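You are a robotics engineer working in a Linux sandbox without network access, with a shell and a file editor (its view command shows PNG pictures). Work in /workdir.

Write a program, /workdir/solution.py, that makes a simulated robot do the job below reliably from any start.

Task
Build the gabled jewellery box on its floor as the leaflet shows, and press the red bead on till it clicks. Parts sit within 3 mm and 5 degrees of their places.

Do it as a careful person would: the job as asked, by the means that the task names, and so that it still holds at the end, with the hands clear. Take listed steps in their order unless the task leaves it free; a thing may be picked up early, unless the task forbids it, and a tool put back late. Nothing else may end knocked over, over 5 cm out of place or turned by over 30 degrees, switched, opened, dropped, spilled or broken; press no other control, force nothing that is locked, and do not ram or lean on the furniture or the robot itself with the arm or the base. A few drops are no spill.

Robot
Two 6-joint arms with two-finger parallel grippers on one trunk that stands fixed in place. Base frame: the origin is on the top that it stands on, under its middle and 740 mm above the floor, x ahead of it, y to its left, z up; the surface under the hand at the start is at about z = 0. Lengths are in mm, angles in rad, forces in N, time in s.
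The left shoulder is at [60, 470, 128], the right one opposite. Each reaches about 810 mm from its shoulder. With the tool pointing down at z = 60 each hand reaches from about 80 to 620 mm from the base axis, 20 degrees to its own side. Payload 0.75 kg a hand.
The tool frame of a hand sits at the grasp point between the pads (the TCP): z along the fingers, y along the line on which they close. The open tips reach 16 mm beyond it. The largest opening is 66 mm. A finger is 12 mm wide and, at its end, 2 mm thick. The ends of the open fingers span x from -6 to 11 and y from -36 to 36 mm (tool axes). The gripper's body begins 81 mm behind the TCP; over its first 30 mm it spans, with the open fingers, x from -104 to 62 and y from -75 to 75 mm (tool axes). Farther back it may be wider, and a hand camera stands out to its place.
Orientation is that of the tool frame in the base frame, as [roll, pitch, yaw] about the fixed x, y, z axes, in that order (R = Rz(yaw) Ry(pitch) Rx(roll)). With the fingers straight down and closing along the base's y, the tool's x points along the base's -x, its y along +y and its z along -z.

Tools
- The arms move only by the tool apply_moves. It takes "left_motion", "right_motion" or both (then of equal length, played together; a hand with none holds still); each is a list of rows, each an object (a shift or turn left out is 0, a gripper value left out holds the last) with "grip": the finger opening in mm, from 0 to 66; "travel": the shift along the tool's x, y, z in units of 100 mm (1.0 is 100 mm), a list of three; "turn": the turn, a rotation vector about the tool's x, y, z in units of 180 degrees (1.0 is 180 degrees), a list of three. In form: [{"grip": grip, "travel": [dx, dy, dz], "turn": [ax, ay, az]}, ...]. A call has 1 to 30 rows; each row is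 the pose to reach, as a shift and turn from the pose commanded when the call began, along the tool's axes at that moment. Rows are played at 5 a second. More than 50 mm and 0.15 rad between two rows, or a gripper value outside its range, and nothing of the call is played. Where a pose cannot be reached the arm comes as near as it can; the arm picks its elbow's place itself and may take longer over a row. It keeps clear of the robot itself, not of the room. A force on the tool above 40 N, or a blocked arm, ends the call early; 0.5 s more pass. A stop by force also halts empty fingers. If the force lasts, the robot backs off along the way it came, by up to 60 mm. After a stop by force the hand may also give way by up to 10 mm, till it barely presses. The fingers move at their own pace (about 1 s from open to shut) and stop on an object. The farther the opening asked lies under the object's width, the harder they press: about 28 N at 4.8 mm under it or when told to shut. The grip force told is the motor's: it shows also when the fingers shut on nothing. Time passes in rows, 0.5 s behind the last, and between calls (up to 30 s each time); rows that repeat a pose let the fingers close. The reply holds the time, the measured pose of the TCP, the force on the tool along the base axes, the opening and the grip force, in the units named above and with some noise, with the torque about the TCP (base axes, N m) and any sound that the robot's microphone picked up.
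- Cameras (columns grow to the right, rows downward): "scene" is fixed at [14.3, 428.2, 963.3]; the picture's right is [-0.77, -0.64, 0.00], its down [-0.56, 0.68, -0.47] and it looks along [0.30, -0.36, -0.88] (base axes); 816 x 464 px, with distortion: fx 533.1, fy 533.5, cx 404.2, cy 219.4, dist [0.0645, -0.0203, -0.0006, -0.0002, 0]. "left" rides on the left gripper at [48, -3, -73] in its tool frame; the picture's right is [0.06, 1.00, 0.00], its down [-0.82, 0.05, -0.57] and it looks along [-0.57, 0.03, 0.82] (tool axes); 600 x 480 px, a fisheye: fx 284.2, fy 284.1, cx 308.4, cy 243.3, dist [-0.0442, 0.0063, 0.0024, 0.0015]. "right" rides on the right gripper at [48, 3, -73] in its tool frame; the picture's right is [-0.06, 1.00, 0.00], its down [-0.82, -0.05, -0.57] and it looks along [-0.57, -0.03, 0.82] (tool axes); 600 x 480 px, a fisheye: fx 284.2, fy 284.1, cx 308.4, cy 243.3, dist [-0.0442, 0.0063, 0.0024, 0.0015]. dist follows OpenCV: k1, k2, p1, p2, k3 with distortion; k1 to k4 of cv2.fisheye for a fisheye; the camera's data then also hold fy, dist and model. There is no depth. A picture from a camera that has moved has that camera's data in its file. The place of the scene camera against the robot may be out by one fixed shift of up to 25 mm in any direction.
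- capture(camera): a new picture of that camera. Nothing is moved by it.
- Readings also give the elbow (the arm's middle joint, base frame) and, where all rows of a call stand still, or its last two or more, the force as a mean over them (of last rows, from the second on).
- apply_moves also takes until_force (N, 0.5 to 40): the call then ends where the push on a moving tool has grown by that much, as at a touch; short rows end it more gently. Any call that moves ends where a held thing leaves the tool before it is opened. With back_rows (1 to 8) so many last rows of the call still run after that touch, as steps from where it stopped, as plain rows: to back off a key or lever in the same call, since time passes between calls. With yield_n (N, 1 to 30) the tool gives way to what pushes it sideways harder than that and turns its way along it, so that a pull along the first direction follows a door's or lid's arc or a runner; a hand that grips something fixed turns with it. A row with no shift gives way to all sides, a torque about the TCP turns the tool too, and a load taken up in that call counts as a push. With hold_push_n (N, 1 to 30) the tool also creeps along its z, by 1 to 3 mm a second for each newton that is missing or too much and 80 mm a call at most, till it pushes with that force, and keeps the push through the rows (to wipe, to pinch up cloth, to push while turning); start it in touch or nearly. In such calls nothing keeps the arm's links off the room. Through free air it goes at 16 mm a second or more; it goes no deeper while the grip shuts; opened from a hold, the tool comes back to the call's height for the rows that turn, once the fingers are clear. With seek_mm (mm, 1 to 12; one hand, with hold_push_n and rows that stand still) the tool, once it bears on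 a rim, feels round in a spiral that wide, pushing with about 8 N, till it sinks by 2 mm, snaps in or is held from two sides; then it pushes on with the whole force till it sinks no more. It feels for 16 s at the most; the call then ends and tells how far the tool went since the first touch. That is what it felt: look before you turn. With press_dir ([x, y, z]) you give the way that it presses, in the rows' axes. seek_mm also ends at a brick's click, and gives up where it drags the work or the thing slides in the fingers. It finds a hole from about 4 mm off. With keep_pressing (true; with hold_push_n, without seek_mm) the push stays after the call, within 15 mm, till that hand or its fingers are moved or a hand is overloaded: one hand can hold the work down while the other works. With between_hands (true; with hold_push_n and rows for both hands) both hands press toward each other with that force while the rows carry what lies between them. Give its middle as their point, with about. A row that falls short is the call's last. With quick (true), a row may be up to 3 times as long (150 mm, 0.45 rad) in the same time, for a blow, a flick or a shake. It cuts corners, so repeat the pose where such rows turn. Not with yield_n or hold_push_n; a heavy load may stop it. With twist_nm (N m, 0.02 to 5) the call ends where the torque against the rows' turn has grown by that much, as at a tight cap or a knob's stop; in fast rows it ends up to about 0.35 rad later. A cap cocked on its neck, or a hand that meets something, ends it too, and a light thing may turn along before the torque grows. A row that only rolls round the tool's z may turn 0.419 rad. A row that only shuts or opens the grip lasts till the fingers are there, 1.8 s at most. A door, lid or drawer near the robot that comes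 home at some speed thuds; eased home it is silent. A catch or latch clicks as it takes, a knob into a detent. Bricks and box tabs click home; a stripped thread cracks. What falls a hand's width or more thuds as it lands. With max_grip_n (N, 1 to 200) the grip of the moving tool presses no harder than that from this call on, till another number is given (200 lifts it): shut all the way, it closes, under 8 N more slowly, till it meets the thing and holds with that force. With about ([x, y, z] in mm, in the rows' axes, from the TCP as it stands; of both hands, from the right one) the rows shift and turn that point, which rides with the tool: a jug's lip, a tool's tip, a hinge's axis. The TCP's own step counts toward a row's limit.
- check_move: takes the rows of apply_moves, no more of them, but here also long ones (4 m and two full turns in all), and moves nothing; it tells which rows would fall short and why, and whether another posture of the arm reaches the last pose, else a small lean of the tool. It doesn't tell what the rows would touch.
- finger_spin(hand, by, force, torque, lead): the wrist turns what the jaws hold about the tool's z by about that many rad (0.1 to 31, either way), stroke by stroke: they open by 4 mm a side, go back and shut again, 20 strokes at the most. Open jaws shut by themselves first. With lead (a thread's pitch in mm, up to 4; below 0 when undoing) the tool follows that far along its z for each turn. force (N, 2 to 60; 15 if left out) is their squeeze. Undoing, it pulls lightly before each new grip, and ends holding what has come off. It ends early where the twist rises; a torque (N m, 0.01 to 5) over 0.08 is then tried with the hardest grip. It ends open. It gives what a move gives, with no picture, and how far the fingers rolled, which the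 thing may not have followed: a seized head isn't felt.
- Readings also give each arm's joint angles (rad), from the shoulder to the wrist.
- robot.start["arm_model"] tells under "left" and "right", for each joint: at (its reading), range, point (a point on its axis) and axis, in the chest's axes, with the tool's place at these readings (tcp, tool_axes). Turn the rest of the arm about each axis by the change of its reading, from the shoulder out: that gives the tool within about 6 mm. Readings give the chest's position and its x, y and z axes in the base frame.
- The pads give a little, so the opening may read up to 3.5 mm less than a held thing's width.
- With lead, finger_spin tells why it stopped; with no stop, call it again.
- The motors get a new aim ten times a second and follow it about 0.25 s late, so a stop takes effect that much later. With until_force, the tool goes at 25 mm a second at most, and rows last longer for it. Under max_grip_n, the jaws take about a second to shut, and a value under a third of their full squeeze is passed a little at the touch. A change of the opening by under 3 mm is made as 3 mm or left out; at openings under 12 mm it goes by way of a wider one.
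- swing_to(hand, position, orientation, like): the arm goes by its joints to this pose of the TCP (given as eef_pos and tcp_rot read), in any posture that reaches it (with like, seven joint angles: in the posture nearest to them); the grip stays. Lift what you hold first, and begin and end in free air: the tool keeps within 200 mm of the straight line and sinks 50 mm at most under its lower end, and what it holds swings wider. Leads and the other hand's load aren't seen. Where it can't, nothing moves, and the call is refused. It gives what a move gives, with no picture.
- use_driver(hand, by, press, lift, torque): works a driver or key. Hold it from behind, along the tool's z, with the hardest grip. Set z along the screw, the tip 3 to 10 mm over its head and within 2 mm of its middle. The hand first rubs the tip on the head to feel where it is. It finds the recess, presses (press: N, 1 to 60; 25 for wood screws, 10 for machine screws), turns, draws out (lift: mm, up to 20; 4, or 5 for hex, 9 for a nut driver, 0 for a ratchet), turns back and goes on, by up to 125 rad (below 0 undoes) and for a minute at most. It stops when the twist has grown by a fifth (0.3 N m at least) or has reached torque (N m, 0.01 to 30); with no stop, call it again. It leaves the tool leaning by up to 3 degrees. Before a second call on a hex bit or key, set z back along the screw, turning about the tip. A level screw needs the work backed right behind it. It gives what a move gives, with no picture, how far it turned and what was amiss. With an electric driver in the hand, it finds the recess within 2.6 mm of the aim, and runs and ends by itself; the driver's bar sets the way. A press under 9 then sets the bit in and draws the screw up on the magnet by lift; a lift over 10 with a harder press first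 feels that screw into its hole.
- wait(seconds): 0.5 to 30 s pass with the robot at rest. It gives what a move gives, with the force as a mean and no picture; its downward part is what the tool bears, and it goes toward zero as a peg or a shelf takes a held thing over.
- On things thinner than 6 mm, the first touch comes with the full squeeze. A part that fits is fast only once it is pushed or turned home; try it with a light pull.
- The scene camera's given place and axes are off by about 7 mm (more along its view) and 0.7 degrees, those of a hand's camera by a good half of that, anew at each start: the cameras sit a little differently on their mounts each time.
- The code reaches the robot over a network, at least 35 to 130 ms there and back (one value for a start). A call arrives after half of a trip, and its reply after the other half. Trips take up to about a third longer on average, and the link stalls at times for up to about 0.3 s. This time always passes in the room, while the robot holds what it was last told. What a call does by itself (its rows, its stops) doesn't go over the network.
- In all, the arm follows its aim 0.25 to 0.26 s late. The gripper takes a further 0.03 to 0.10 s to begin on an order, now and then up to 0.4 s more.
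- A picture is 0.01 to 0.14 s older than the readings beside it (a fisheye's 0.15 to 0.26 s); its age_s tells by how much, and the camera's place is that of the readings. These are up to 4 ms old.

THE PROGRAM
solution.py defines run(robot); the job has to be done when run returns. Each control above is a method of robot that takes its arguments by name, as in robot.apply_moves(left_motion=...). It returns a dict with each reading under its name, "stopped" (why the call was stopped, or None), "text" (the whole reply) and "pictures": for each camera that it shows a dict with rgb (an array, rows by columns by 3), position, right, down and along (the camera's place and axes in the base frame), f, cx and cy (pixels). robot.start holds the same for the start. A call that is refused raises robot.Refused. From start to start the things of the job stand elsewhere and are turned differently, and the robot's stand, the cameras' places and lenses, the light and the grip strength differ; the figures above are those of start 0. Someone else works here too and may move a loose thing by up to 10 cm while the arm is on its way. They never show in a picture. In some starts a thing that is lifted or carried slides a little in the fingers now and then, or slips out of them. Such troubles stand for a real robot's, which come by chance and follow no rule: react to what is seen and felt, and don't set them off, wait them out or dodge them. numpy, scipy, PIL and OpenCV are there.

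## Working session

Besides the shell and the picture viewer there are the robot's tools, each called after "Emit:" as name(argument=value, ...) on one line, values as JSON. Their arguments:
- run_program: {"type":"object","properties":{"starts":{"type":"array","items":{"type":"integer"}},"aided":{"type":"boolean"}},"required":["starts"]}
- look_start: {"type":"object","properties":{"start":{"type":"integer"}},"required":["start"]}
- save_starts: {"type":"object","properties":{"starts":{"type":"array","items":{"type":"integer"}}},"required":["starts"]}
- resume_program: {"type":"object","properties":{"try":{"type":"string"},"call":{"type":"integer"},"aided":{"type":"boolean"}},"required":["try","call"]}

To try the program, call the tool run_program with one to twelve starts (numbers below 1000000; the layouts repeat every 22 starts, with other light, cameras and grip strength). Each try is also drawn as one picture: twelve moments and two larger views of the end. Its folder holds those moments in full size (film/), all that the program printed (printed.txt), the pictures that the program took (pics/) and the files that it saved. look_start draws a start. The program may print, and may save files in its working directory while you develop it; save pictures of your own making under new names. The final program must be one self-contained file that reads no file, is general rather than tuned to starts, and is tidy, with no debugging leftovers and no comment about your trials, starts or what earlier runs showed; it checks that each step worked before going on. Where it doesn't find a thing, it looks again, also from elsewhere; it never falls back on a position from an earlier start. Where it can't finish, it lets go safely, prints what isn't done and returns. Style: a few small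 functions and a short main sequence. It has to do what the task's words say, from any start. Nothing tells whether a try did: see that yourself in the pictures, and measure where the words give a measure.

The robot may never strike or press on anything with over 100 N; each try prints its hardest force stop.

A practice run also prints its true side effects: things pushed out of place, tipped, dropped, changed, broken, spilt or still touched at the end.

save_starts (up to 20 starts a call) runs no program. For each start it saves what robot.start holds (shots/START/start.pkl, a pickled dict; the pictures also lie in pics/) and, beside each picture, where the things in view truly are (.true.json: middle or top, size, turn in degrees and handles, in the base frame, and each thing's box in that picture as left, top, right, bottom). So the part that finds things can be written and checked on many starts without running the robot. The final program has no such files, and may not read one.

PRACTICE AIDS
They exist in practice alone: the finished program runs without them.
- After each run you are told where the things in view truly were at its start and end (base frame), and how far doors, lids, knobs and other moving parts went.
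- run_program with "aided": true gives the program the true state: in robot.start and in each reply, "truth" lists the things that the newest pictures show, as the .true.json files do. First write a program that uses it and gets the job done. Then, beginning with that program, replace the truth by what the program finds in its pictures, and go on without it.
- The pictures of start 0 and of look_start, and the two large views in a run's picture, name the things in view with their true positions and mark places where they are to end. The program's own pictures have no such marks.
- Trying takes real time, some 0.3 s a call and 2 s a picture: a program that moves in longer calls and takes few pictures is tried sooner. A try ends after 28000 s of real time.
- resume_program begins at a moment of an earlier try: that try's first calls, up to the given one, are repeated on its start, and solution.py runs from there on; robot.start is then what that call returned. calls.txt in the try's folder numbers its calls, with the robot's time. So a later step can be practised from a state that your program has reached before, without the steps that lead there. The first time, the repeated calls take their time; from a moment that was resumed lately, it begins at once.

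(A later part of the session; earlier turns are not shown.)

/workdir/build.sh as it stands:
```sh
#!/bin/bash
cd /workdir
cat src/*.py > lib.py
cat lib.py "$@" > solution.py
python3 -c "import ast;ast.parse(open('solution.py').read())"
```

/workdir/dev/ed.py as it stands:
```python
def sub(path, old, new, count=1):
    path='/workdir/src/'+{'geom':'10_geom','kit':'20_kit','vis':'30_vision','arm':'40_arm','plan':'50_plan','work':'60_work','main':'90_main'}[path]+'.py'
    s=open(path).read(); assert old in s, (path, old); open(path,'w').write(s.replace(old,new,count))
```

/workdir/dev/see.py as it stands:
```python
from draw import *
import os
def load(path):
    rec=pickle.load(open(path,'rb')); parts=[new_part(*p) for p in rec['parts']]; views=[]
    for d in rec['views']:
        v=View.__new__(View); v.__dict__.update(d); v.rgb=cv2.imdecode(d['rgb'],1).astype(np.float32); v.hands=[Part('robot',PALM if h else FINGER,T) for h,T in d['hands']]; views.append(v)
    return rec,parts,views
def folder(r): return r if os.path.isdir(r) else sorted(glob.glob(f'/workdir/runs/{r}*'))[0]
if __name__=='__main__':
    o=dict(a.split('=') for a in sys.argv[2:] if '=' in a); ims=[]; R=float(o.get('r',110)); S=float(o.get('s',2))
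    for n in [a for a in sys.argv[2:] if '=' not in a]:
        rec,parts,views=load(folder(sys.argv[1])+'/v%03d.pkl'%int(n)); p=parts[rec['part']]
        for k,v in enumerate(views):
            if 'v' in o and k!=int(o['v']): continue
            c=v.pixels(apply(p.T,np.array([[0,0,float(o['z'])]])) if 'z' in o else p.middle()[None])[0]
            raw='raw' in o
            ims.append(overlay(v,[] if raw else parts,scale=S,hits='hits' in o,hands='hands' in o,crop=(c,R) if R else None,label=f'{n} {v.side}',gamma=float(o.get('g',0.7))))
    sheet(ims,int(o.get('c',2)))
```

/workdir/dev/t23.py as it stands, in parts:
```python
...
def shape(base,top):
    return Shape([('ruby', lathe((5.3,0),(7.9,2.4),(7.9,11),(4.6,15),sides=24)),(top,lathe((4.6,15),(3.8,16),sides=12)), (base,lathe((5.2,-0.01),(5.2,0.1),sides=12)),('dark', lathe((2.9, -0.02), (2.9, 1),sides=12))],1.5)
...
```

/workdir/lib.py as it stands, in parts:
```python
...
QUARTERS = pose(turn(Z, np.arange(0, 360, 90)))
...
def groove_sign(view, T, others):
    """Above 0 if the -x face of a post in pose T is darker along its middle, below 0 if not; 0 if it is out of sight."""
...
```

View /workdir/runs/044_start32/film.png

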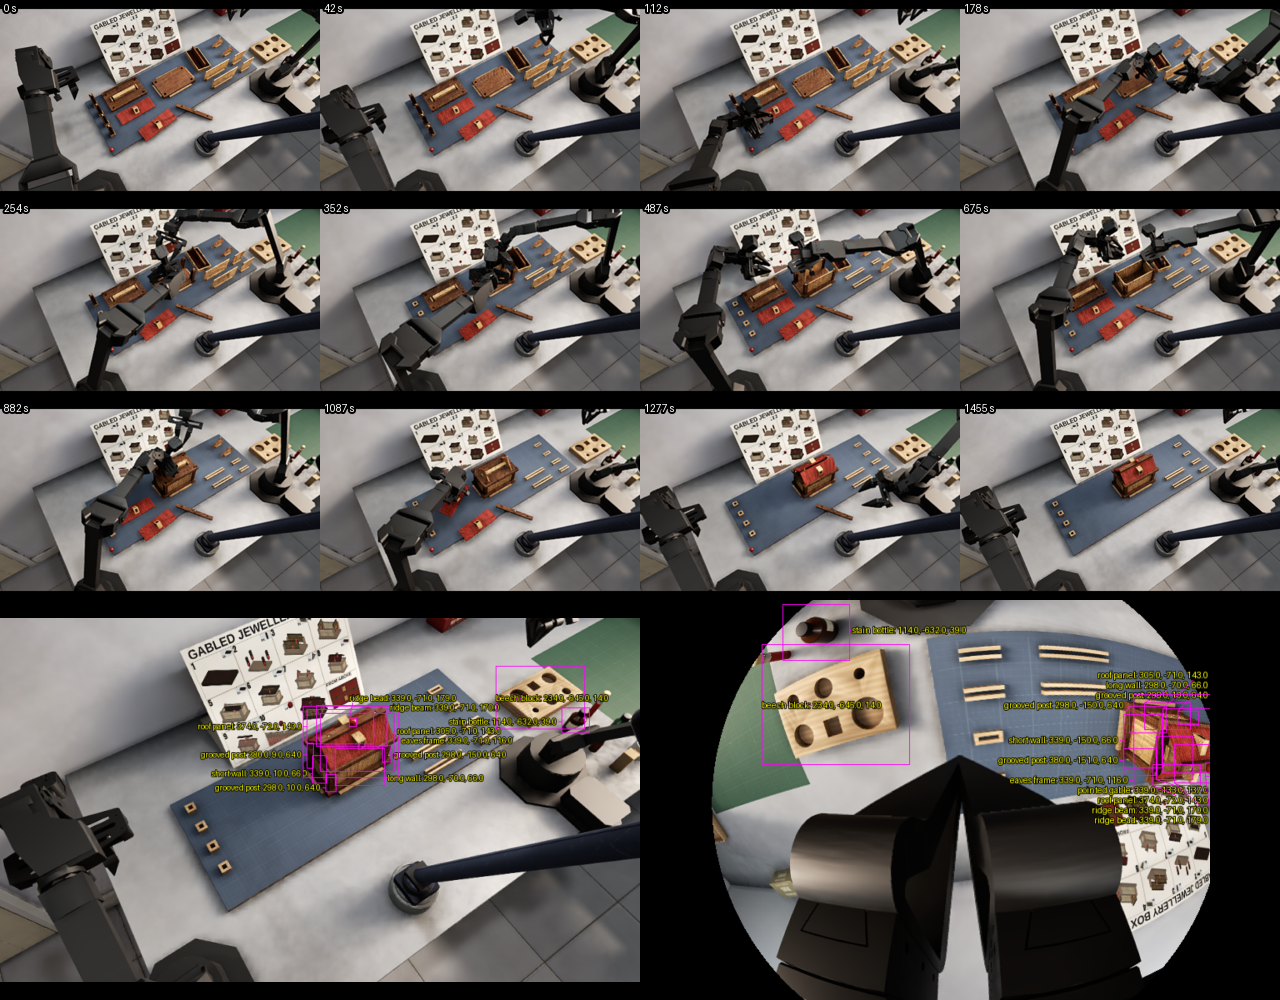

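```bash
cd /workdir && SKIP="grip|slide|shift" W=110 dev/lg 044_start32 6 6 | sed -E 's/ d[0-9.]+\/[0-9.]+//' | head -70; SKIP="grip|slide|shift" W=130 dev/lg 044_start31 15 15 | head -70
```

```text
332 STEP 6 short wall
332 PLAN seat short wall right from [-75 -352 50] az-90 t20 pad [0 0 60]  -> [0 80 66] az-0 t20 cost 1.39 cpu 
338 v059 q0.82  0.75/0.5
346 watch [81 297 227] az-110 t55
349 v060 q0.75 [-2.1 -0.1 28.6][-0.1 0.5 -1.3] 0.77/0.6 0.75/0.9
353 v061 q0.74 [-2.5 4.8 4.0][-0.9 -0.0 2.1] 0.77/0.7 0.79/1.0
357 v062 q0.81 [-0.2 -0.3 10.1][-0.0 0.1 0.7] 0.77/0.4 0.78/0.7
361 v063 q0.77 [-0.3 -0.2 5.4][0.0 0.1 0.5] 0.78/0.5 0.79/0.7
362 sink [-0.0 -0.0 -10.4] F [4 11 6]
365 v064 q0.83 [-0.2 -0.2 0.4][0.6 0.1 0.4] 0.80/0.4 0.79/0.7
369 v065 q0.76 [0.3 -0.2 14.8][0.8 -0.5 0.5] 0.77/0.5 0.79/0.6
373 v066 q0.77 [0.2 -0.4 3.1][0.2 -0.6 0.1] 0.76/0.3 0.77/0.8
374 sink [-0.0 -0.0 -8.1] F [4 8 9]
377 v067 q0.77 [0.0 -0.5 -1.6][0.4 2.4 -0.2] 0.76/0.3 0.77/0.9
381 v068 q0.76 [-3.4 0.3 5.1][0.4 2.8 0.2] 0.77/0.4 0.77/0.7
385 v069 q0.78 [-0.3 0.3 -0.6][-0.3 0.6 0.0] 0.71/0.5 0.79/0.6
389 v070 q0.74 [-0.6 -0.1 3.9][-0.3 0.5 0.1] 0.72/0.5 0.79/0.5
390 sink [-0.0 -0.0 -8.9] F [4 10 7]
393 v071 q0.80 [-0.3 0.5 -0.6][-0.1 1.8 -0.0] 0.73/0.4 0.79/0.6
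397 v072 q0.72 [-1.4 0.5 8.6][-0.1 1.7 0.0] 0.74/0.5 0.78/0.6
401 v073 q0.42 [0.6 -1.2 0.5][-0.5 0.9 0.4] 0.71/0.3 0.67/0.6
405 v074 q0.43 [-4.2 -1.6 1.3][-0.8 1.9 0.7] 0.69/0.5 0.69/0.6
409 v075 q0.49 [-2.2 -0.6 5.0][-0.7 1.3 -0.3] 0.69/0.5 0.68/0.6
413 v076 q0.44 [-1.5 -1.4 3.0][-0.5 1.6 -0.4] 0.72/0.5 0.69/0.6
417 v077 q0.46 [-2.7 -1.7 2.4][-0.1 1.8 -0.3] 0.67/0.3 0.71/0.7
421 v078 q0.53 [-1.4 -1.0 7.4][0.4 2.0 -0.6] 0.73/0.5 0.74/0.7
425 v079 q0.64 [-1.6 -0.2 3.5][0.3 1.5 0.4] 0.71/0.4 0.78/0.9
429 v080 q0.66 [-0.6 -0.0 5.0][0.6 2.4 1.0] 0.73/0.3 0.79/0.6
433 v081 q0.70 [-1.5 -1.2 3.2][-0.0 1.1 1.0] 0.74/0.3 0.80/0.4
437 v082 q0.72 [0.2 -0.6 6.1][0.3 1.2 0.8] 0.73/0.3 0.79/0.6
438 sink [-0.0 -0.0 -11.1] F [3 8 5]
441 v083 q0.66 [1.5 -0.7 -0.6][0.6 1.1 -0.2] 0.69/0.9 0.76/0.8
445 v084 q0.75 [-1.0 -0.3 8.2][0.4 2.0 0.9] 0.75/0.4 0.80/0.4
449 v085 q0.76 [0.4 -1.8 3.6][-0.1 -0.1 0.2] 0.75/0.2 0.79/0.4
453 v086 q0.77 [1.2 1.0 8.3][0.4 -0.2 0.3] 0.75/0.2 0.78/0.4
457 v087 q0.79 [0.1 -0.3 0.6][0.1 -0.5 0.2] 0.72/0.5 0.78/0.6
461 v088 q0.79 [-1.1 -0.9 1.5][0.0 -0.1 0.2] 0.73/0.2 0.80/0.6
465 v089 q0.78 [-0.5 0.0 5.1][0.2 -0.1 0.3] 0.75/0.2 0.81/0.4
466 sink [-0.0 -0.0 -10.1] F [1 4 6]
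469 v090 q0.78 [0.5 0.2 -0.2][0.5 0.7 0.1] 0.77/0.2 0.80/0.5
473 v091 q0.77 [-3.0 -0.7 4.1][0.2 1.9 0.2] 0.77/1.2 0.79/0.6
477 v092 q0.76 [-1.1 1.6 5.7][0.4 -0.1 -0.1] 0.74/0.3 0.80/0.5
481 v093 q0.74 [0.6 2.3 6.2][0.7 -0.1 -0.2] 0.71/0.2 0.80/0.5
485 v094 q0.79 [-0.0 0.3 -0.1][0.3 -0.1 -0.2] 0.72/0.3 0.81/0.6
489 v095 q0.79 [-0.7 0.4 1.7][0.2 -0.0 -0.1] 0.73/0.2 0.80/0.6
490 sink [-0.0 -0.0 -6.7] F [1 4 3]
493 v096 q0.81 [-0.7 -0.3 -4.1][0.3 0.2 -0.4] 0.73/0.4 0.80/0.6
494 sink [0.4 0.2 -8.0] F [-1 1 2]
497 v097 q0.80 [-0.2 0.2 -8.9][0.7 0.1 -0.3] 0.76/0.4 0.80/0.6
498 sink [0.1 -0.2 -16.0] F [1 2 2]
501 v098 q0.70 [-0.0 -0.3 -24.5][1.0 -0.1 -1.1] 0.68/0.3 0.77/0.7
502 sink [-0.1 0.4 -16.0] F [0 2 2]
505 v099 q0.70 [1.0 0.1 -40.4][0.9 -0.3 -1.0] 0.66/0.4 0.74/0.7
506 sink [-0.7 -0.0 -16.0] F [-0 2 2]
509 v100 q0.73 [0.8 -0.4 -57.1][0.8 -0.1 -1.6] 0.60/0.3 0.70/0.9
510 sink [-0.6 0.3 -16.0] F [1 1 3]
513 v101 q0.72 [1.3 -0.7 -72.3][0.7 -0.5 -1.7] 0.53/0.4 0.64/0.8
514 sink [-1.0 0.3 -5.2] F [0 2 4]
517 v102 q0.81 [0.5 -0.2 -75.2][1.1 0.3 -1.6] 0.57/0.5 0.66/0.9
522 v103 q0.80 [-0.0 -0.4 -76.0][-0.2 -0.1 -1.0] 0.72/0.6 0.71/0.7
850 STEP 15 bead
894 found 153 bead[-164 156 21][-0.0 -0.0 1.0] missing [] cpu 384
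905 v154 INSPECT q0.74 [-164.1 155.1 20.1] up [-0.00 -0.00 1.00] gain [626] cpu 391
905 PLAN seat bead right from [-164 155 20] az90 t15 pad [0 0 12]  -> [0 0 180] az90 t15 cost 0.52 cpu 392
911 v155 q0.77 d0.1/0.3  0.55/0.2
918 watch [-150 122 226] az-40 t65
921 v156 q1.02 d1.7/0.3 [3.6 -1.1 30.3][-0.2 -0.2 -0.5] 0.78/1.5 0.78/1.4
925 v157 q0.98 d0.2/0.0 [0.2 2.9 13.2][-0.3 -0.2 0.1] 0.78/1.3 0.79/1.4
929 v158 q0.91 d0.6/0.0 [-1.2 0.0 4.2][-0.1 -0.3 0.3] 0.76/1.6 0.78/1.3
933 v159 q0.74 d0.2/0.1 [-0.5 0.5 5.3][-0.1 -0.4 0.3] 0.74/1.3 0.76/1.2
934 sink [-0.0 -0.0 -10.3] F [1 3 3]
937 v160 q0.49 d0.5/0.2 [-0.1 -0.7 -6.4][-0.3 -0.2 0.3] 0.73/1.4 0.75/1.4
938 sink [0.5 0.8 -4.1] F [1 2 2]
941 v161 q0.51 d0.5/0.3 [-0.1 -0.2 -8.5][-0.4 -0.4 0.3] 0.72/1.4 0.77/1.4
946 v162 q0.72 d0.4/0.2 [0.0 -0.3 -8.9][0.1 -0.1 -0.1] 0.76/1.4 0.76/1.5
958 v163 q0.84 d0.7/0.2 [-0.7 0.1 -9.1][0.1 -0.1 0.1] 0.80/1.2 0.79/1.5 0.86/1.3
958 PLAN press bead right from [-1 -0 180] az60 t10 pad [-1 -1 24]  -> [-1 -0 180] az60 t10 cost 0.38 cpu 403
962 v164 q0.82 d0.7/0.1 [0.0 -0.0 -9.0][0.1 -0.1 0.2] 0.79/0.9
966 bear 3 F [3 3 0] moved [1.1 1.5 0.5][0.5 -0.3 0.0] gap 0.0 False
968 bear 6 F [0 0 2] moved [0.3 0.4 -0.2][0.2 -0.1 0.0] gap 0.0 False
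970 bear 10 F [3 2 12] moved [-0.5 -0.6 -0.5][0.0 -0.0 0.0] gap 0.0 False
972 bear 14 F [-3 -4 8] moved [-0.4 -0.5 -0.3][-0.2 0.1 -0.0] gap 0.0 False
974 bear 18 F [-0 2 21] moved [0.1 -0.1 -0.4][-0.1 -0.1 -0.3] gap 0.0 False
976 bear 22 F [-1 1 22] moved [-0.2 0.1 -0.1][0.0 0.0 0.1] gap 0.0 False
978 bear 25 F [2 1 25] moved [-0.6 0.1 -0.2][-0.1 0.1 -0.0] gap 0.0 False
980 bear 28 F [-2 -2 24] moved [-0.0 0.0 -0.1][0.0 0.0 0.0] gap 0.0 False
982 bear 31 F [0 0 32] moved [-0.1 -0.1 -0.3][-0.1 0.1 -0.0] gap 0.0 False
984 bear 10.333333333333334 F [-2 -2 10] moved [0.0 0.2 0.5][0.1 -0.1 -0.0] gap 0.0 False
986 bear 1 F [0 -2 4] moved [0.1 -0.1 0.5][-0.1 0.1 -0.0] gap 0.0 False
998 v165 q0.78 d0.3/0.1 [0.2 -0.0 -8.7][0.1 -0.0 0.0] 0.79/1.2 0.80/1.3 0.77/0.7
998 PLAN press bead right from [-1 0 180] az60 t10 pad [-1 -1 24]  -> [-1 0 180] az60 t10 cost 0.38 cpu 408
1002 v166 q0.87 d0.3/0.1 [-0.0 0.0 -8.9][0.1 -0.1 0.1] 0.74/0.6
1006 bear 3 F [-2 -3 -2] moved [0.1 0.1 -0.1][-0.0 0.0 0.0] gap 0.0 False
1008 bear 6 F [-2 -3 2] moved [-0.6 -1.3 -1.5][-0.4 0.4 -0.0] gap 0.0 False
1010 bear 10 F [-0 -1 11] moved [-0.4 -0.4 -0.7][-0.1 0.1 0.0] gap 0.0 False
1012 bear 14 F [-3 -2 13] moved [-0.1 -0.4 -0.2][-0.1 0.1 -0.0] gap 0.0 False
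1014 bear 18 F [1 0 18] moved [0.1 0.3 0.0][-0.0 0.0 -0.0] gap 0.0 False
1016 bear 22 F [1 1 23] moved [-0.1 -0.2 -0.2][-0.0 0.0 0.0] gap 0.0 False
1018 bear 25 F [-2 -0 22] moved [-0.0 -0.1 -0.0][0.1 0.1 0.0] gap 0.0 False
1020 bear 28 F [1 2 31] moved [-0.2 0.1 -0.3][0.1 0.1 -0.1] gap 0.0 False
1022 bear 31 F [-1 -1 30] moved [-0.0 -0.1 -0.0][0.1 0.1 0.0] gap 0.0 False
1023 >> apply_moves None right joints allow a turn about the tool's z of: [3.142, -2.967] | heard: snap
1024 bear 10.333333333333334 F [2 2 13] moved [0.3 0.4 0.0][-0.1 -0.1 0.1] gap 0.0 True
1026 bear 1 F [0 2 1] moved [0.5 0.3 0.4][0.1 -0.1 0.0] gap 0.0 True
```

```bash
cd /workdir/dev && python3 - <<'EOF'
from ed import sub
sub('work', "(3, 6, 10, 14, 18, 22, 25, 28, 31)", "(3, 6, 10, 14, 18, 22, 25, 28, 31, 33, 35)")
EOF
cd ..; cp -r src old/src_e; cat > dev/cfg.py <<'EOF'
RESUME, LAST, STOP, MOST = None, 16, False, 18
SEED, DROPS = 2, [(0, 1, 2, 3), (4, 5), (6, 7), (8, 9), (10, 11), (12, 13, 14), (15,)]
EOF
./build.sh dev/cfg.py dev/hook.py dev/x_drop2.py
```

```text
(no output)
```

Emit:
run_program(starts=[1,8,16,18])

```text
start 1: the program did not end by itself; ended at 340 s after 210 calls; force stops 0; side effects: jewel post is still touched; picture: runs/045_start1/film.png
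truly, at the start (base frame, mm): grooved post middle [434.0, 312.0, 60.0], turned -90.0 degrees; grooved post middle [376.0, 312.0, 60.0], turned -90.0 degrees; grooved post middle [318.0, 312.0, 60.0], turned -90.0 degrees; grooved post middle [260.0, 312.0, 60.0], turned -90.0 degrees; long wall middle [264.0, -275.0, 50.0], turned -90.0 degrees; short wall middle [264.0, -422.0, 50.0], turned -90.0 degrees; long wall middle [206.0, -275.0, 50.0], turned -90.0 degrees; short wall middle [206.0, -422.0, 50.0], turned -90.0 degrees; ring insert middle [380.0, -235.0, 38.0], turned 8.0 degrees; eaves frame middle [412.0, 170.0, 24.0], turned -90.0 degrees; pointed gable middle [334.0, -422.0, 45.0], turned -90.0 degrees; pointed gable middle [409.0, -422.0, 45.0], turned -90.0 degrees; roof panel middle [303.0, 170.0, 25.0], turned -90.0 degrees; roof panel middle [215.0, 170.0, 25.0], turned -90.0 degrees; ridge beam middle [150.0, -131.0, 20.0], turned -31.0 degrees; ridge bead middle [105.0, 198.0, 8.0], turned -140.0 degrees
truly, at the end (base frame, mm): grooved post middle [436.0, 314.0, 105.0], turned -89.0 degrees; grooved post middle [393.0, 173.0, 28.0], turned -176.0 degrees; grooved post middle [297.0, -150.0, 64.0], turned 179.0 degrees; grooved post middle [379.0, -151.0, 64.0], turned -91.0 degrees; long wall middle [264.0, -275.0, 50.0], turned -90.0 degrees; short wall middle [264.0, -422.0, 50.0], turned -90.0 degrees; long wall middle [206.0, -275.0, 50.0], turned -90.0 degrees; short wall middle [206.0, -422.0, 50.0], turned -90.0 degrees; ring insert middle [380.0, -235.0, 38.0], turned 8.0 degrees; eaves frame middle [412.0, 170.0, 24.0], turned -90.0 degrees; pointed gable middle [334.0, -422.0, 45.0], turned -90.0 degrees; pointed gable middle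 [409.0, -422.0, 45.0], turned -90.0 degrees; roof panel middle [303.0, 170.0, 25.0], turned -90.0 degrees; roof panel middle [215.0, 170.0, 25.0], turned -90.0 degrees; ridge beam middle [150.0, -131.0, 20.0], turned -31.0 degrees; ridge bead middle [105.0, 198.0, 8.0], turned -140.0 degrees
drop post; post: left the tool (practice)
solution.py:1233: UserWarning: Graph has negative weights: dijkstra will give inaccurate results if the graph contains negative cycles. Consider johnson or bellman_ford.
  before, way = dijkstra(costs, indices=0, return_predecessors=True)[1], [1]
terminate called after throwing an instance of 'std::bad_alloc'
  what():  std::bad_alloc

start 8: the program ran to its end; ended at 797 s after 487 calls; force stops 0; side effects: none; picture: runs/045_start8/film.png
truly, at the start (base frame, mm): grooved post middle [484.0, 312.0, 60.0], turned -90.0 degrees; grooved post middle [426.0, 312.0, 60.0], turned -90.0 degrees; grooved post middle [368.0, 312.0, 60.0], turned -90.0 degrees; grooved post middle [310.0, 312.0, 60.0], turned -90.0 degrees; long wall middle [314.0, -275.0, 50.0], turned -90.0 degrees; short wall middle [314.0, -422.0, 50.0], turned -90.0 degrees; long wall middle [256.0, -275.0, 50.0], turned -90.0 degrees; short wall middle [256.0, -422.0, 50.0], turned -90.0 degrees; ring insert middle [423.0, -274.0, 38.0], turned 142.0 degrees; eaves frame middle [462.0, 170.0, 24.0], turned -90.0 degrees; pointed gable middle [384.0, -422.0, 45.0], turned -90.0 degrees; pointed gable middle [459.0, -422.0, 45.0], turned -90.0 degrees; roof panel middle [353.0, 170.0, 25.0], turned -90.0 degrees; roof panel middle [189.0, -1.0, 13.0], turned 92.0 degrees; ridge beam middle [220.0, -156.0, 22.0], turned 1.0 degrees; ridge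 bead middle [225.0, 280.0, 20.0], turned 169.0 degrees
truly, at the end (base frame, mm): grooved post middle [348.0, 9.0, 64.0], turned 90.0 degrees; grooved post middle [429.0, 10.0, 64.0], turned -1.0 degrees; grooved post middle [430.0, -150.0, 64.0], turned -90.0 degrees; grooved post middle [348.0, -151.0, 64.0], turned 179.0 degrees; long wall middle [303.0, -58.0, 26.0], turned -164.0 degrees; short wall middle [314.0, -422.0, 50.0], turned -90.0 degrees; long wall middle [256.0, -275.0, 50.0], turned -90.0 degrees; short wall middle [256.0, -422.0, 50.0], turned -90.0 degrees; ring insert middle [423.0, -274.0, 38.0], turned 142.0 degrees; eaves frame middle [462.0, 170.0, 24.0], turned -90.0 degrees; pointed gable middle [384.0, -422.0, 45.0], turned -90.0 degrees; pointed gable middle [459.0, -422.0, 45.0], turned -90.0 degrees; roof panel middle [353.0, 170.0, 25.0], turned -90.0 degrees; roof panel middle [189.0, -1.0, 13.0], turned 92.0 degrees; ridge beam middle [219.0, -156.0, 22.0], turned 1.0 degrees; ridge bead middle [225.0, 280.0, 20.0], turned 169.0 degrees
drop post; post: left the tool (practice)
drop long wall; long wall: left the tool (practice)
long wall: the long wall is out of reach
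long wall: the long wall is out of reach
long wall: the long wall is out of reach
long wall: the long wall is out of reach
long wall: the long wall is out of reach
long wall: the long wall is out of reach
long wall: the long wall is out of reach
long wall: the long wall is out of reach
FAILED 484 Enough()

start 16: the program ran to its end; ended at 993 s after 493 calls; force stops 0; side effects: none; picture: runs/045_start16/film.png
truly, at the start (base frame, mm): grooved post middle [434.0, 312.0, 60.0], turned -90.0 degrees; grooved post middle [376.0, 312.0, 60.0], turned -90.0 degrees; grooved post middle [318.0, 312.0, 60.0], turned -90.0 degrees; grooved post middle [260.0, 312.0, 60.0], turned -90.0 degrees; long wall middle [264.0, -275.0, 50.0], turned -90.0 degrees; short wall middle [264.0, -422.0, 50.0], turned -90.0 degrees; long wall middle [206.0, -275.0, 50.0], turned -90.0 degrees; short wall middle [206.0, -422.0, 50.0], turned -90.0 degrees; ring insert middle [360.0, -284.0, 38.0], turned -84.0 degrees; eaves frame middle [412.0, 170.0, 24.0], turned -90.0 degrees; pointed gable middle [334.0, -422.0, 45.0], turned -90.0 degrees; pointed gable middle [409.0, -422.0, 45.0], turned -90.0 degrees; roof panel middle [303.0, 170.0, 25.0], turned -90.0 degrees; roof panel middle [124.0, 66.0, 19.0], turned -105.0 degrees; ridge beam middle [128.0, -224.0, 17.0], turned -61.0 degrees; ridge bead middle [245.0, 183.0, 20.0], turned -171.0 degrees
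truly, at the end (base frame, mm): grooved post middle [379.0, 11.0, 64.0], turned 0.0 degrees; grooved post middle [408.0, 120.0, 28.0], turned 172.0 degrees; grooved post middle [297.0, -149.0, 64.0], turned 179.0 degrees; grooved post middle [379.0, -150.0, 64.0], turned -91.0 degrees; long wall middle [264.0, -275.0, 50.0], turned -90.0 degrees; short wall middle [264.0, -422.0, 50.0], turned -90.0 degrees; long wall middle [206.0, -275.0, 50.0], turned -90.0 degrees; short wall middle [206.0, -422.0, 50.0], turned -90.0 degrees; ring insert middle [360.0, -284.0, 38.0], turned -84.0 degrees; eaves frame middle [430.0, 167.0, 24.0], turned -93.0 degrees; pointed gable middle [334.0, -422.0, 45.0], turned -90.0 degrees; pointed gable middle [409.0, -422.0, 45.0], turned -90.0 degrees; roof panel middle [303.0, 170.0, 25.0], turned -90.0 degrees; roof panel middle [124.0, 66.0, 19.0], turned -105.0 degrees; ridge beam middle [127.0, -224.0, 17.0], turned -61.0 degrees; ridge bead middle [245.0, 183.0, 20.0], turned -171.0 degrees
drop post; post: left the tool (practice)
post: the post is not where it was
post: the post is not where it was
post: the post is not where it was
post: the post is not where it was
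post: the post is not where it was
post: the post is not where it was
post: the post is not where it was
post: the post is not where it was
post: the post is not where it was
FAILED 493 Enough()

start 18: the program ran to its end; ended at 3402 s after 2836 calls; force stops 0; side effects: jewel long is still touched; picture: runs/045_start18/film.png
truly, at the start (base frame, mm): grooved post middle [434.0, 312.0, 60.0], turned -90.0 degrees; grooved post middle [376.0, 312.0, 60.0], turned -90.0 degrees; grooved post middle [318.0, 312.0, 60.0], turned -90.0 degrees; grooved post middle [260.0, 312.0, 60.0], turned -90.0 degrees; long wall middle [264.0, -275.0, 50.0], turned -90.0 degrees; short wall middle [264.0, -422.0, 50.0], turned -90.0 degrees; long wall middle [206.0, -275.0, 50.0], turned -90.0 degrees; short wall middle [206.0, -422.0, 50.0], turned -90.0 degrees; ring insert middle [381.0, -246.0, 38.0], turned 173.0 degrees; eaves frame middle [418.0, 162.0, 24.0], turned 88.0 degrees; pointed gable middle [334.0, -422.0, 45.0], turned -90.0 degrees; pointed gable middle [409.0, -422.0, 45.0], turned -90.0 degrees; roof panel middle [303.0, 170.0, 25.0], turned -90.0 degrees; roof panel middle [114.0, 218.0, 13.0], turned 104.0 degrees; ridge beam middle [161.0, -99.0, 20.0], turned -120.0 degrees; ridge bead middle [245.0, 128.0, 20.0], turned 177.0 degrees
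truly, at the end (base frame, mm): grooved post middle [380.0, 10.0, 64.0], turned 0.0 degrees; grooved post middle [298.0, -150.0, 64.0], turned -179.0 degrees; grooved post middle [298.0, 10.0, 64.0], turned -180.0 degrees; grooved post middle [380.0, -150.0, 64.0], turned -90.0 degrees; long wall middle [380.0, -71.0, 66.0], turned -90.0 degrees; short wall middle [264.0, -422.0, 50.0], turned -90.0 degrees; long wall middle [241.0, 26.0, 206.0], turned 84.0 degrees; short wall middle [206.0, -422.0, 50.0], turned -90.0 degrees; ring insert middle [381.0, -247.0, 38.0], turned 174.0 degrees; eaves frame middle [418.0, 162.0, 24.0], turned 88.0 degrees; pointed gable middle [334.0, -422.0, 45.0], turned -90.0 degrees; pointed gable middle [409.0, -422.0, 45.0], turned -90.0 degrees; roof panel middle [303.0, 170.0, 25.0], turned -90.0 degrees; roof panel middle [114.0, 218.0, 13.0], turned 104.0 degrees; ridge beam middle [157.0, -99.0, 20.0], turned -119.0 degrees; ridge bead middle [245.0, 128.0, 20.0], turned 177.0 degrees
drop post; post: left the tool (practice)
post: the post is not where it was
post: the post is not where it was
post: the post is not where it was
post: the post is not where it was
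post: the post is not where it was
drop long wall; long wall: left the tool (practice)
long wall: the long wall does not go in
long wall: the long wall does not go in
long wall: the long wall does not go in
long wall: the long wall does not go in
long wall: the long wall does not go in
long wall: the right arm fell short
long wall: the long wall does not go in
long wall: the long wall does not go in
long wall: the long wall does not go in
FAILED 2816 Enough()
```

```bash
cd /workdir
SKIP="shift|sink|bear|watch|stir| v[0-9]+ .* q0.*OFF" W=170 dev/lg 045_start16 3 3 | head -40; echo; SKIP="grip|slide|shift|sink|bear|watch|stir| v[0-9]+ .* q0.*OFF" W=170 dev/lg 045_start18 3 3 | head -60
```

```text
322 STEP 3 post
322 PLAN hold post left from [47 195 28] az-21 t0 pad [0 0 24] SCOOP 0  cost 3.75 cpu 301
324 grip l 50.0 gap 50.6 moved [0.7 0.1 2.5][-0.2 -0.2 -0.1]
328 v030 q0.30 d0.2/0.3  0.69/0.4
329 slide l miss [-0.6 -2.3 0.5][-0.2 0.1 -0.4] F [1 -1 2] gap 50.6
330 slide l miss [-0.7 1.8 -0.6][0.1 -0.2 -0.1] F [0 -2 5] gap 50.6
331 grip l 0 gap 33.1 moved [1.0 0.7 -0.0][-0.1 0.1 0.6]
332 grip l 50.0 gap 49.9 moved [1.6 1.0 0.1][-0.2 -0.2 0.1]
333 slide l miss [0.5 0.6 -0.8][0.7 0.4 0.1] F [0 1 -3] gap 50.2
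333 TROUBLE Lost('the post is not where it was') take <- carry_out [66 207 80] [-89 -405 270]
334 grip l 66 gap 66.1 moved [1.2 -1.1 2.5][-0.4 -0.5 0.0]
344 v031 INSPECT q0.66 [48.1 195.4 28.2] up [0.00 -1.00 -0.00] gain [2177 1874 989 1293 1549 1858 983 674] cpu 320
344 PLAN hold post left from [48 195 28] az121 t0 pad [0 0 10] SCOOP 0  cost 3.66 cpu 322
345 grip l 50.0 gap 50.0 moved [-0.2 1.1 1.0][0.1 -0.3 -0.1]
349 v032 q0.29 d0.6/0.6  0.69/0.6
350 slide l miss [0.7 -0.4 0.8][0.1 -0.1 -0.0] F [1 -2 3] gap 50.0
351 slide l miss [-0.9 1.1 -1.0][0.1 -0.1 -0.1] F [-0 -1 5] gap 49.9
352 grip l 0 gap 32.0 moved [-0.4 -0.8 0.2][-0.4 0.3 0.6]
353 grip l 50.0 gap 49.5 moved [-0.5 0.1 0.1][0.0 0.1 -0.1]
354 slide l miss [0.8 -0.2 0.8][0.0 -0.2 -0.0] F [-0 -0 -3] gap 50.0
354 TROUBLE Lost('the post is not where it was') take <- carry_out [65 217 82] [-90 -405 270]
355 grip l 66 gap 66.1 moved [0.1 0.2 0.8][-0.1 -0.1 0.0]
365 v033 INSPECT q0.78 [58.9 193.1 28.4] up [-0.02 -1.00 -0.01] gain [3159 2912 1990 2238 2649 2903 1992 1738] cpu 336
365 PLAN hold post left from [59 193 28] az8 t1 pad [0 0 10] SCOOP 0  cost 3.60 cpu 340
366 grip l 50.0 gap 50.0 moved [-2.1 -1.2 0.6][-0.3 0.0 -0.8]
370 v034 q-1.00 d0.0/0.0  0.49/0.6
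370 TROUBLE Lost('the post is not where it was') locate <- locate <- reach_for <- take <- carry_out [78 218 84] [-90 -405 270]
371 grip l 66 gap 66.1 moved [-0.8 0.9 -0.1][0.3 0.2 0.1]
383 v035 INSPECT q0.66 [59.0 193.1 27.9] up [-0.04 -1.00 -0.01] gain [2856 2597 2050 2308 2319 2596 2055 1779] cpu 359
383 PLAN hold post left from [59 193 28] az-91 t20 pad [0 0 10] SCOOP 0  cost 3.78 cpu 362
384 grip l 50.0 gap 50.0 moved [1.9 -0.4 -1.7][-0.3 -0.3 0.2]
387 v036 q0.43 d0.6/4.4  0.58/0.7
388 slide l miss [1.0 1.5 0.2][0.1 0.1 0.1] F [0 0 2] gap 50.0
389 slide l miss [0.4 1.3 2.0][-0.3 -0.0 0.3] F [1 0 4] gap 50.0
390 grip l 0 gap 32.0 moved [-2.1 -1.7 -0.2][-0.1 0.2 -0.2]
391 grip l 50.0 gap 49.9 moved [1.8 0.4 0.0][0.2 -0.3 0.2]
392 slide l miss [-1.1 1.4 -1.6][0.5 0.1 -0.4] F [0 0 -4] gap 50.0
392 TROUBLE Lost('the post is not where it was') take <- carry_out [77 220 82] [-90 -405 270]
393 grip l 66 gap 66.1 moved [0.1 -1.1 2.8][-0.5 -0.2 0.0]
404 v037 INSPECT q0.70 [59.1 191.6 28.2] up [-0.03 -1.00 -0.00] gain [2451 2164 1809 2096 1926 2207 1848 1567] cpu 384

241 STEP 3 post
241 PLAN hold post right from [-109 -74 20] az10 t1 pad [0 0 38]   cost 3.27 cpu 215
247 v028 q0.69 d0.7/0.5  0.77/0.4
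250 TROUBLE Lost('the post is not where it was') reach_for <- take <- carry_out [-89 551 269] [-107 -76 81]
262 v029 INSPECT q0.60 [-109.1 -74.0 20.0] up [1.00 -0.02 -0.00] gain [6485 6476 5635 5644 5908 5895 5051 5064] cpu 239
262 PLAN hold post right from [-109 -74 20] az15 t1 pad [0 0 38]   cost 3.33 cpu 240
267 v030 q0.69 d0.7/0.6  0.78/0.6
270 TROUBLE Lost('the post is not where it was') reach_for <- take <- carry_out [-91 552 268] [-105 -75 80]
283 v031 INSPECT q0.62 [-109.0 -74.1 19.7] up [1.00 -0.01 0.00] gain [6204 6145 5562 5621 5485 5520 4938 4903] cpu 261
283 PLAN hold post right from [-109 -74 20] az-5 t0 pad [0 0 38]   cost 3.35 cpu 262
288 v032 q0.69 d0.8/0.3  0.77/0.6
291 TROUBLE Lost('the post is not where it was') reach_for <- take <- carry_out [-91 552 268] [-104 -75 82]
303 v033 INSPECT q0.79 [-109.1 -73.7 20.0] up [-0.02 -1.00 -0.00] gain [6530 5808 5394 6117 5203 5932 5495 4766] cpu 278
303 PLAN hold post right from [-109 -74 20] az19 t1 pad [0 0 38]   cost 3.28 cpu 279
307 v034 q0.90 d0.6/0.6  0.86/0.4
310 TROUBLE Lost('the post is not where it was') reach_for <- take <- carry_out [-91 552 269] [-105 -75 82]
322 v035 INSPECT q0.79 [-109.1 -73.8 20.0] up [-0.02 -1.00 -0.00] gain [6485 5807 5412 6090 5204 5894 5477 4787] cpu 295
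322 PLAN hold post right from [-109 -74 20] az20 t1 pad [0 0 38]   cost 3.27 cpu 296
326 v036 q0.68 d0.7/0.6  0.76/0.4
329 TROUBLE Lost('the post is not where it was') reach_for <- take <- carry_out [-91 552 269] [-107 -75 81]
341 v037 INSPECT q0.64 [-108.9 -74.1 19.8] up [1.00 -0.01 0.00] gain [6129 6110 5583 5603 5513 5517 4982 4978] cpu 317
341 PLAN hold post right from [-109 -74 20] az-3 t0 pad [0 0 10]   cost 3.35 cpu 319
346 v038 q0.64 d0.5/0.0  0.75/0.3
356 v039 q0.58 d1.0/0.7  0.65/0.3 0.58/0.6
356 EXAMINED pad [1 0 10] change 1.0/0.7
356 PLAN seat post left from OTHER pad [0 0 64]  -> [-41 80 64] az-0 t40 cost 0.61 cpu 321
359 REFUSED swing_to it found no way there; nothing moved
360 REFUSED swing_to it found no way there; nothing moved
361 REFUSED swing_to it found no way there; nothing moved
365 v040 q0.64 d1.2/1.9  0.43/0.3
```

```bash
cd /workdir; awk '$1>=241 && $1<=272' runs/045_start18/log.txt | cut -c1-150; awk '$1>=345 && $1<=420' runs/045_start18/log.txt | grep -v -E "grip|slide|sink|stir" | cut -c1-150; cd dev; export OMP_NUM_THREADS=1; python3 see.py 045_start18 37 39 r=90 s=1.6 c=5 raw=1 g=0.6; cp ../my/a.png ../my/b.png; python3 see.py 045_start16 30 31 r=90 s=1.6 c=5 raw=1 g=0.6; python3 -c "
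import cv2,numpy as np
a,b=cv2.imread('../my/b.png'),cv2.imread('../my/a.png'); w=max(a.shape[1],b.shape[1])
cv2.imwrite('../my/a.png',np.vstack([np.pad(x,((0,0),(0,w-x.shape[1]),(0,0))) for x in (a,b)]))"
python3 - <<'EOF'
from see import *
for n in range(29,50):
    rec,parts,views=load(folder('045_start18')+'/v%03d.pkl'%n); p=parts[rec['part']]; others=[o for o in parts if o is not p]
    if p.kind=='post': print(n,rec['tag'],[np.round([groove_sign(v,T,others) for v in views],2).tolist() for T in p.T@QUARTERS])
EOF
```

```text
 241   383   v027 post q0.67 d0.5/0.7 OFF [-0.4 -0.4 -10.8][-0.0 0.4 -0.6] 0.77/1.0 0.62/0.3
 241   383 STEP 3 post
 241   383 PLAN hold post right from [-109 -74 20] az10 t1 pad [0 0 38]   cost 3.27 cpu 215
 243   390     grip r 28.0 gap 28.0 moved [0.3 0.1 0.2][0.1 0.0 -0.0]
 247   396   v028 post q0.69 d0.7/0.5  0.77/0.4
 248   397     slide r miss [-1.5 0.2 0.6][-0.2 0.0 -0.5] F [2 1 2] gap 28.0
 249   398     slide r miss [2.2 3.8 7.5][1.0 -1.1 0.2] F [-2 -3 17] gap 28.0
 250   400     slide r miss [-0.7 -1.9 -0.6][-0.1 0.1 0.2] F [-0 0 -4] gap 28.0
 250   400 TROUBLE Lost('the post is not where it was') reach_for <- take <- carry_out [-89 551 269] [-107 -76 81]
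 251   401     grip r 66 gap 66.1 moved [-0.1 0.8 1.8][0.1 0.0 0.1]
 262   417   v029 INSPECT post q0.60 [-109.1 -74.0 20.0] up [1.00 -0.02 -0.00] gain [6485 6476 5635 5644 5908 5895 5051 5064] cpu 239
 262   417 PLAN hold post right from [-109 -74 20] az15 t1 pad [0 0 38]   cost 3.33 cpu 240
 263   438     grip r 28.0 gap 28.0 moved [-0.4 -0.6 -2.1][0.1 0.3 -0.3]
 267   444   v030 post q0.69 d0.7/0.6  0.78/0.6
 268   445     slide r miss [-1.4 2.0 1.0][0.3 -0.1 -0.2] F [1 1 3] gap 28.0
 269   446     slide r miss [3.3 4.0 7.3][1.4 -1.1 0.1] F [-1 1 16] gap 28.0
 270   448     slide r miss [0.6 -1.3 -1.4][-0.2 0.0 0.1] F [-0 0 -4] gap 28.0
 270   448 TROUBLE Lost('the post is not where it was') reach_for <- take <- carry_out [-91 552 268] [-105 -75 80]
 271   449     grip r 66 gap 66.1 moved [-0.1 0.4 2.5][0.1 0.2 0.1]
 346   619   v038 post q0.64 d0.5/0.0  0.75/0.3
 356   630   v039 post q0.58 d1.0/0.7  0.65/0.3 0.58/0.6
 356   630 EXAMINED pad [1 0 10] change 1.0/0.7
 356   630 PLAN seat post left from OTHER pad [0 0 64]  -> [-41 80 64] az-0 t40 cost 0.61 cpu 321
 359   636 REFUSED swing_to it found no way there; nothing moved
 360   638 REFUSED swing_to it found no way there; nothing moved
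 361   640 REFUSED swing_to it found no way there; nothing moved
 365   643   v040 post q0.64 d1.2/1.9  0.43/0.3
 375   660   watch [86 -76 194] az130 t44
 378   661   v041 post q0.64 d2.4/2.4 OFF [-2.9 -3.1 37.9][-2.4 2.2 0.0] 0.74/0.8 0.66/0.6
 382   665   v042 post q0.62 d0.2/0.2 OFF [-0.5 -2.4 19.6][-0.5 -0.1 -0.1] 0.76/0.7 0.66/0.6
 386   670   v043 post q0.62 d0.1/0.1 OFF [0.4 1.6 2.8][-0.1 -0.2 -0.3] 0.74/0.8 0.67/0.6
 390   674   v044 post q0.62 d0.2/0.1 OFF [0.2 1.2 3.5][-0.0 -0.1 -0.3] 0.74/1.0 0.66/0.6
 394   677   v045 post q0.60 d0.3/0.4 OFF [-0.1 0.7 -5.4][0.1 -0.4 -0.8] 0.76/0.9 0.67/0.6
 398   680   v046 post q0.64 d0.4/0.4 OFF [-0.4 0.0 -10.6][0.3 -0.2 -0.9] 0.76/0.8 0.67/0.7
 403   684   v047 post q0.53 d1.1/1.0 OFF [-0.8 0.8 -11.0][0.3 0.5 0.9] 0.71/0.7 0.63/0.6
 403   684 STEP 4 long wall
 403   684 PLAN seat long wall right from [-75 -205 50] az90 t30 pad [0 0 60]  -> [41 0 66] az90 t30 cost 0.00 cpu 327
 408   692   v048 long wall q0.86 d0.3/0.1  0.75/0.9
 414   700 DROP long wall at [22 -116 177] of 2 swings, length 303
 415   701    >> apply_moves None right joints allow a turn about the tool's z of: [4.189, -1.745] | heard: thud
 415   701 TROUBLE Trouble('left the tool (practice)') travel <- put_in <- carry_out [-89 551 269] [24 -116 208]
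29 inspect [[0, 0, 0], [0, 0, 0], [0.26, 0.0, 0.25], [0.0, 0.4, 0.0]]
30 locate [[0], [0], [0], [0.33000001311302185]]
31 inspect [[0, 0, 0], [0.0, 0.0, 0.35], [0.29, 0.0, 0.4], [0.0, 0.4, 0.0]]
32 locate [[0], [0], [0], [0.3400000035762787]]
33 inspect [[0, 0, 0], [0.4, 0.32, 0.21], [0.08, 0.0, 0.0], [0, 0, 0]]
34 locate [[0], [0], [0], [0.3199999928474426]]
35 inspect [[0, 0, 0], [0.4, 0.35, 0.21], [0.17, 0.0, 0.0], [0, 0, 0]]
36 locate [[0], [0], [0], [0.3100000023841858]]
37 inspect [[0, 0, 0], [0.0, 0.0, 0.4], [0.31, 0.0, 0.4], [0.0, 0.4, 0.0]]
38 locate [[0.30000001192092896], [0], [0], [0]]
39 locate [[0.36, 0.0], [0, 0], [0, 0], [0.0, -0.14]]
40 locate [[0], [0], [-0.3499999940395355], [0]]
41 locate [[0.0, 0.4], [0, 0], [-0.3, 0.0], [0.0, -0.21]]
42 locate [[0.0, 0.4], [0, 0], [-0.25, 0.0], [0.0, -0.1]]
43 locate [[0.0, 0.4], [0, 0], [-0.3, 0.0], [0.0, -0.12]]
44 locate [[0.0, 0.4], [0, 0], [-0.28, 0.0], [0.0, -0.11]]
45 locate [[0.0, 0.4], [0, 0], [-0.27, 0.0], [0.0, -0.13]]
46 locate [[0.0, 0.4], [0, 0], [-0.27, 0.0], [0.0, -0.1]]
47 locate [[0.0, 0.4], [0, 0], [-0.25, 0.0], [0.0, -0.12]]Traceback (most recent call last):
  File "<stdin>", line 3, in <module>
  File "/workdir/dev/see.py", line 4, in load
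    rec=pickle.load(open(path,'rb')); parts=[new_part(*p) for p in rec['parts']]; views=[]
                    ~~~~^^^^^^^^^^^
FileNotFoundError: [Errno 2] No such file or directory: '/workdir/runs/045_start18/v049.pkl'
```

View /workdir/my/a.png

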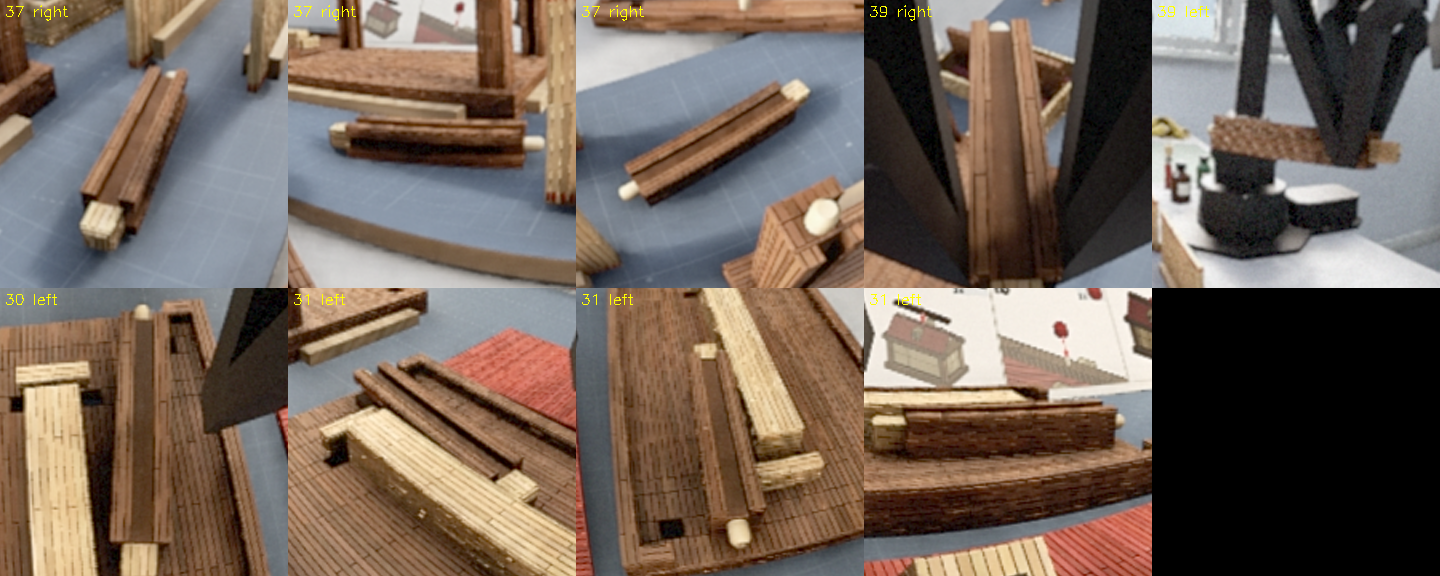

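```bash
cd /workdir
SKIP="grip|slide|shift|sink|bear|watch|stir| v[0-9]+ .* q0.*OFF" W=170 dev/lg 045_start8 4 4 | head -12; ls runs/045_start8 | grep -E "act|state|survey" | tr '\n' ' '; cd dev; export OMP_NUM_THREADS=1; n=$(grep -m1 "INSPECT long" ../runs/045_start8/log.txt | grep -o "v[0-9]*" | head -1 | tr -d v); python3 see.py 045_start8 $n r=170 s=1.3 c=3
```

```text
322 STEP 4 long wall
322 PLAN seat long wall right from [-75 -205 50] az90 t30 pad [0 0 60]  -> [41 0 66] az90 t30 cost 0.00 cpu 227
328 v040 q0.87 d0.4/0.3  0.81/0.9
334 DROP long wall at [34 -69 175] of 2 swings, length 302
335 TROUBLE Trouble('left the tool (practice)') travel <- put_in <- carry_out [-139 546 270] [35 -71 206]
380 found 41 long wall[-86 13 27][-1.0 0.1 0.0] missing [] cpu 255
393 v042 INSPECT q0.79 [-86.7 12.5 26.6] up [-0.99 -0.14 -0.04] gain [44312] cpu 265
393 TROUBLE Lost('the long wall is out of reach') plan [-139 547 274] [-145 -19 73]
406 v043 INSPECT q0.79 [-86.8 12.7 26.6] up [-0.99 0.14 0.04] gain [44675] cpu 276
406 TROUBLE Lost('the long wall is out of reach') plan [-139 547 274] [-145 -20 71]
419 v044 INSPECT q0.80 [-86.7 12.8 26.4] up [-0.99 0.14 0.04] gain [37176] cpu 287
419 TROUBLE Lost('the long wall is out of reach') plan [-139 547 274] [-170 -57 76]
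act0243.pkl act0252.pkl act0258.pkl act0269.pkl act0276.pkl act0393.pkl act0406.pkl act0419.pkl act0432.pkl act0445.pkl act0458.pkl act0471.pkl act0484.pkl state00.pkl state01.pkl state02.pkl state03.pkl state04.pkl survey001.pkl survey027.pkl survey041.pkl 
```

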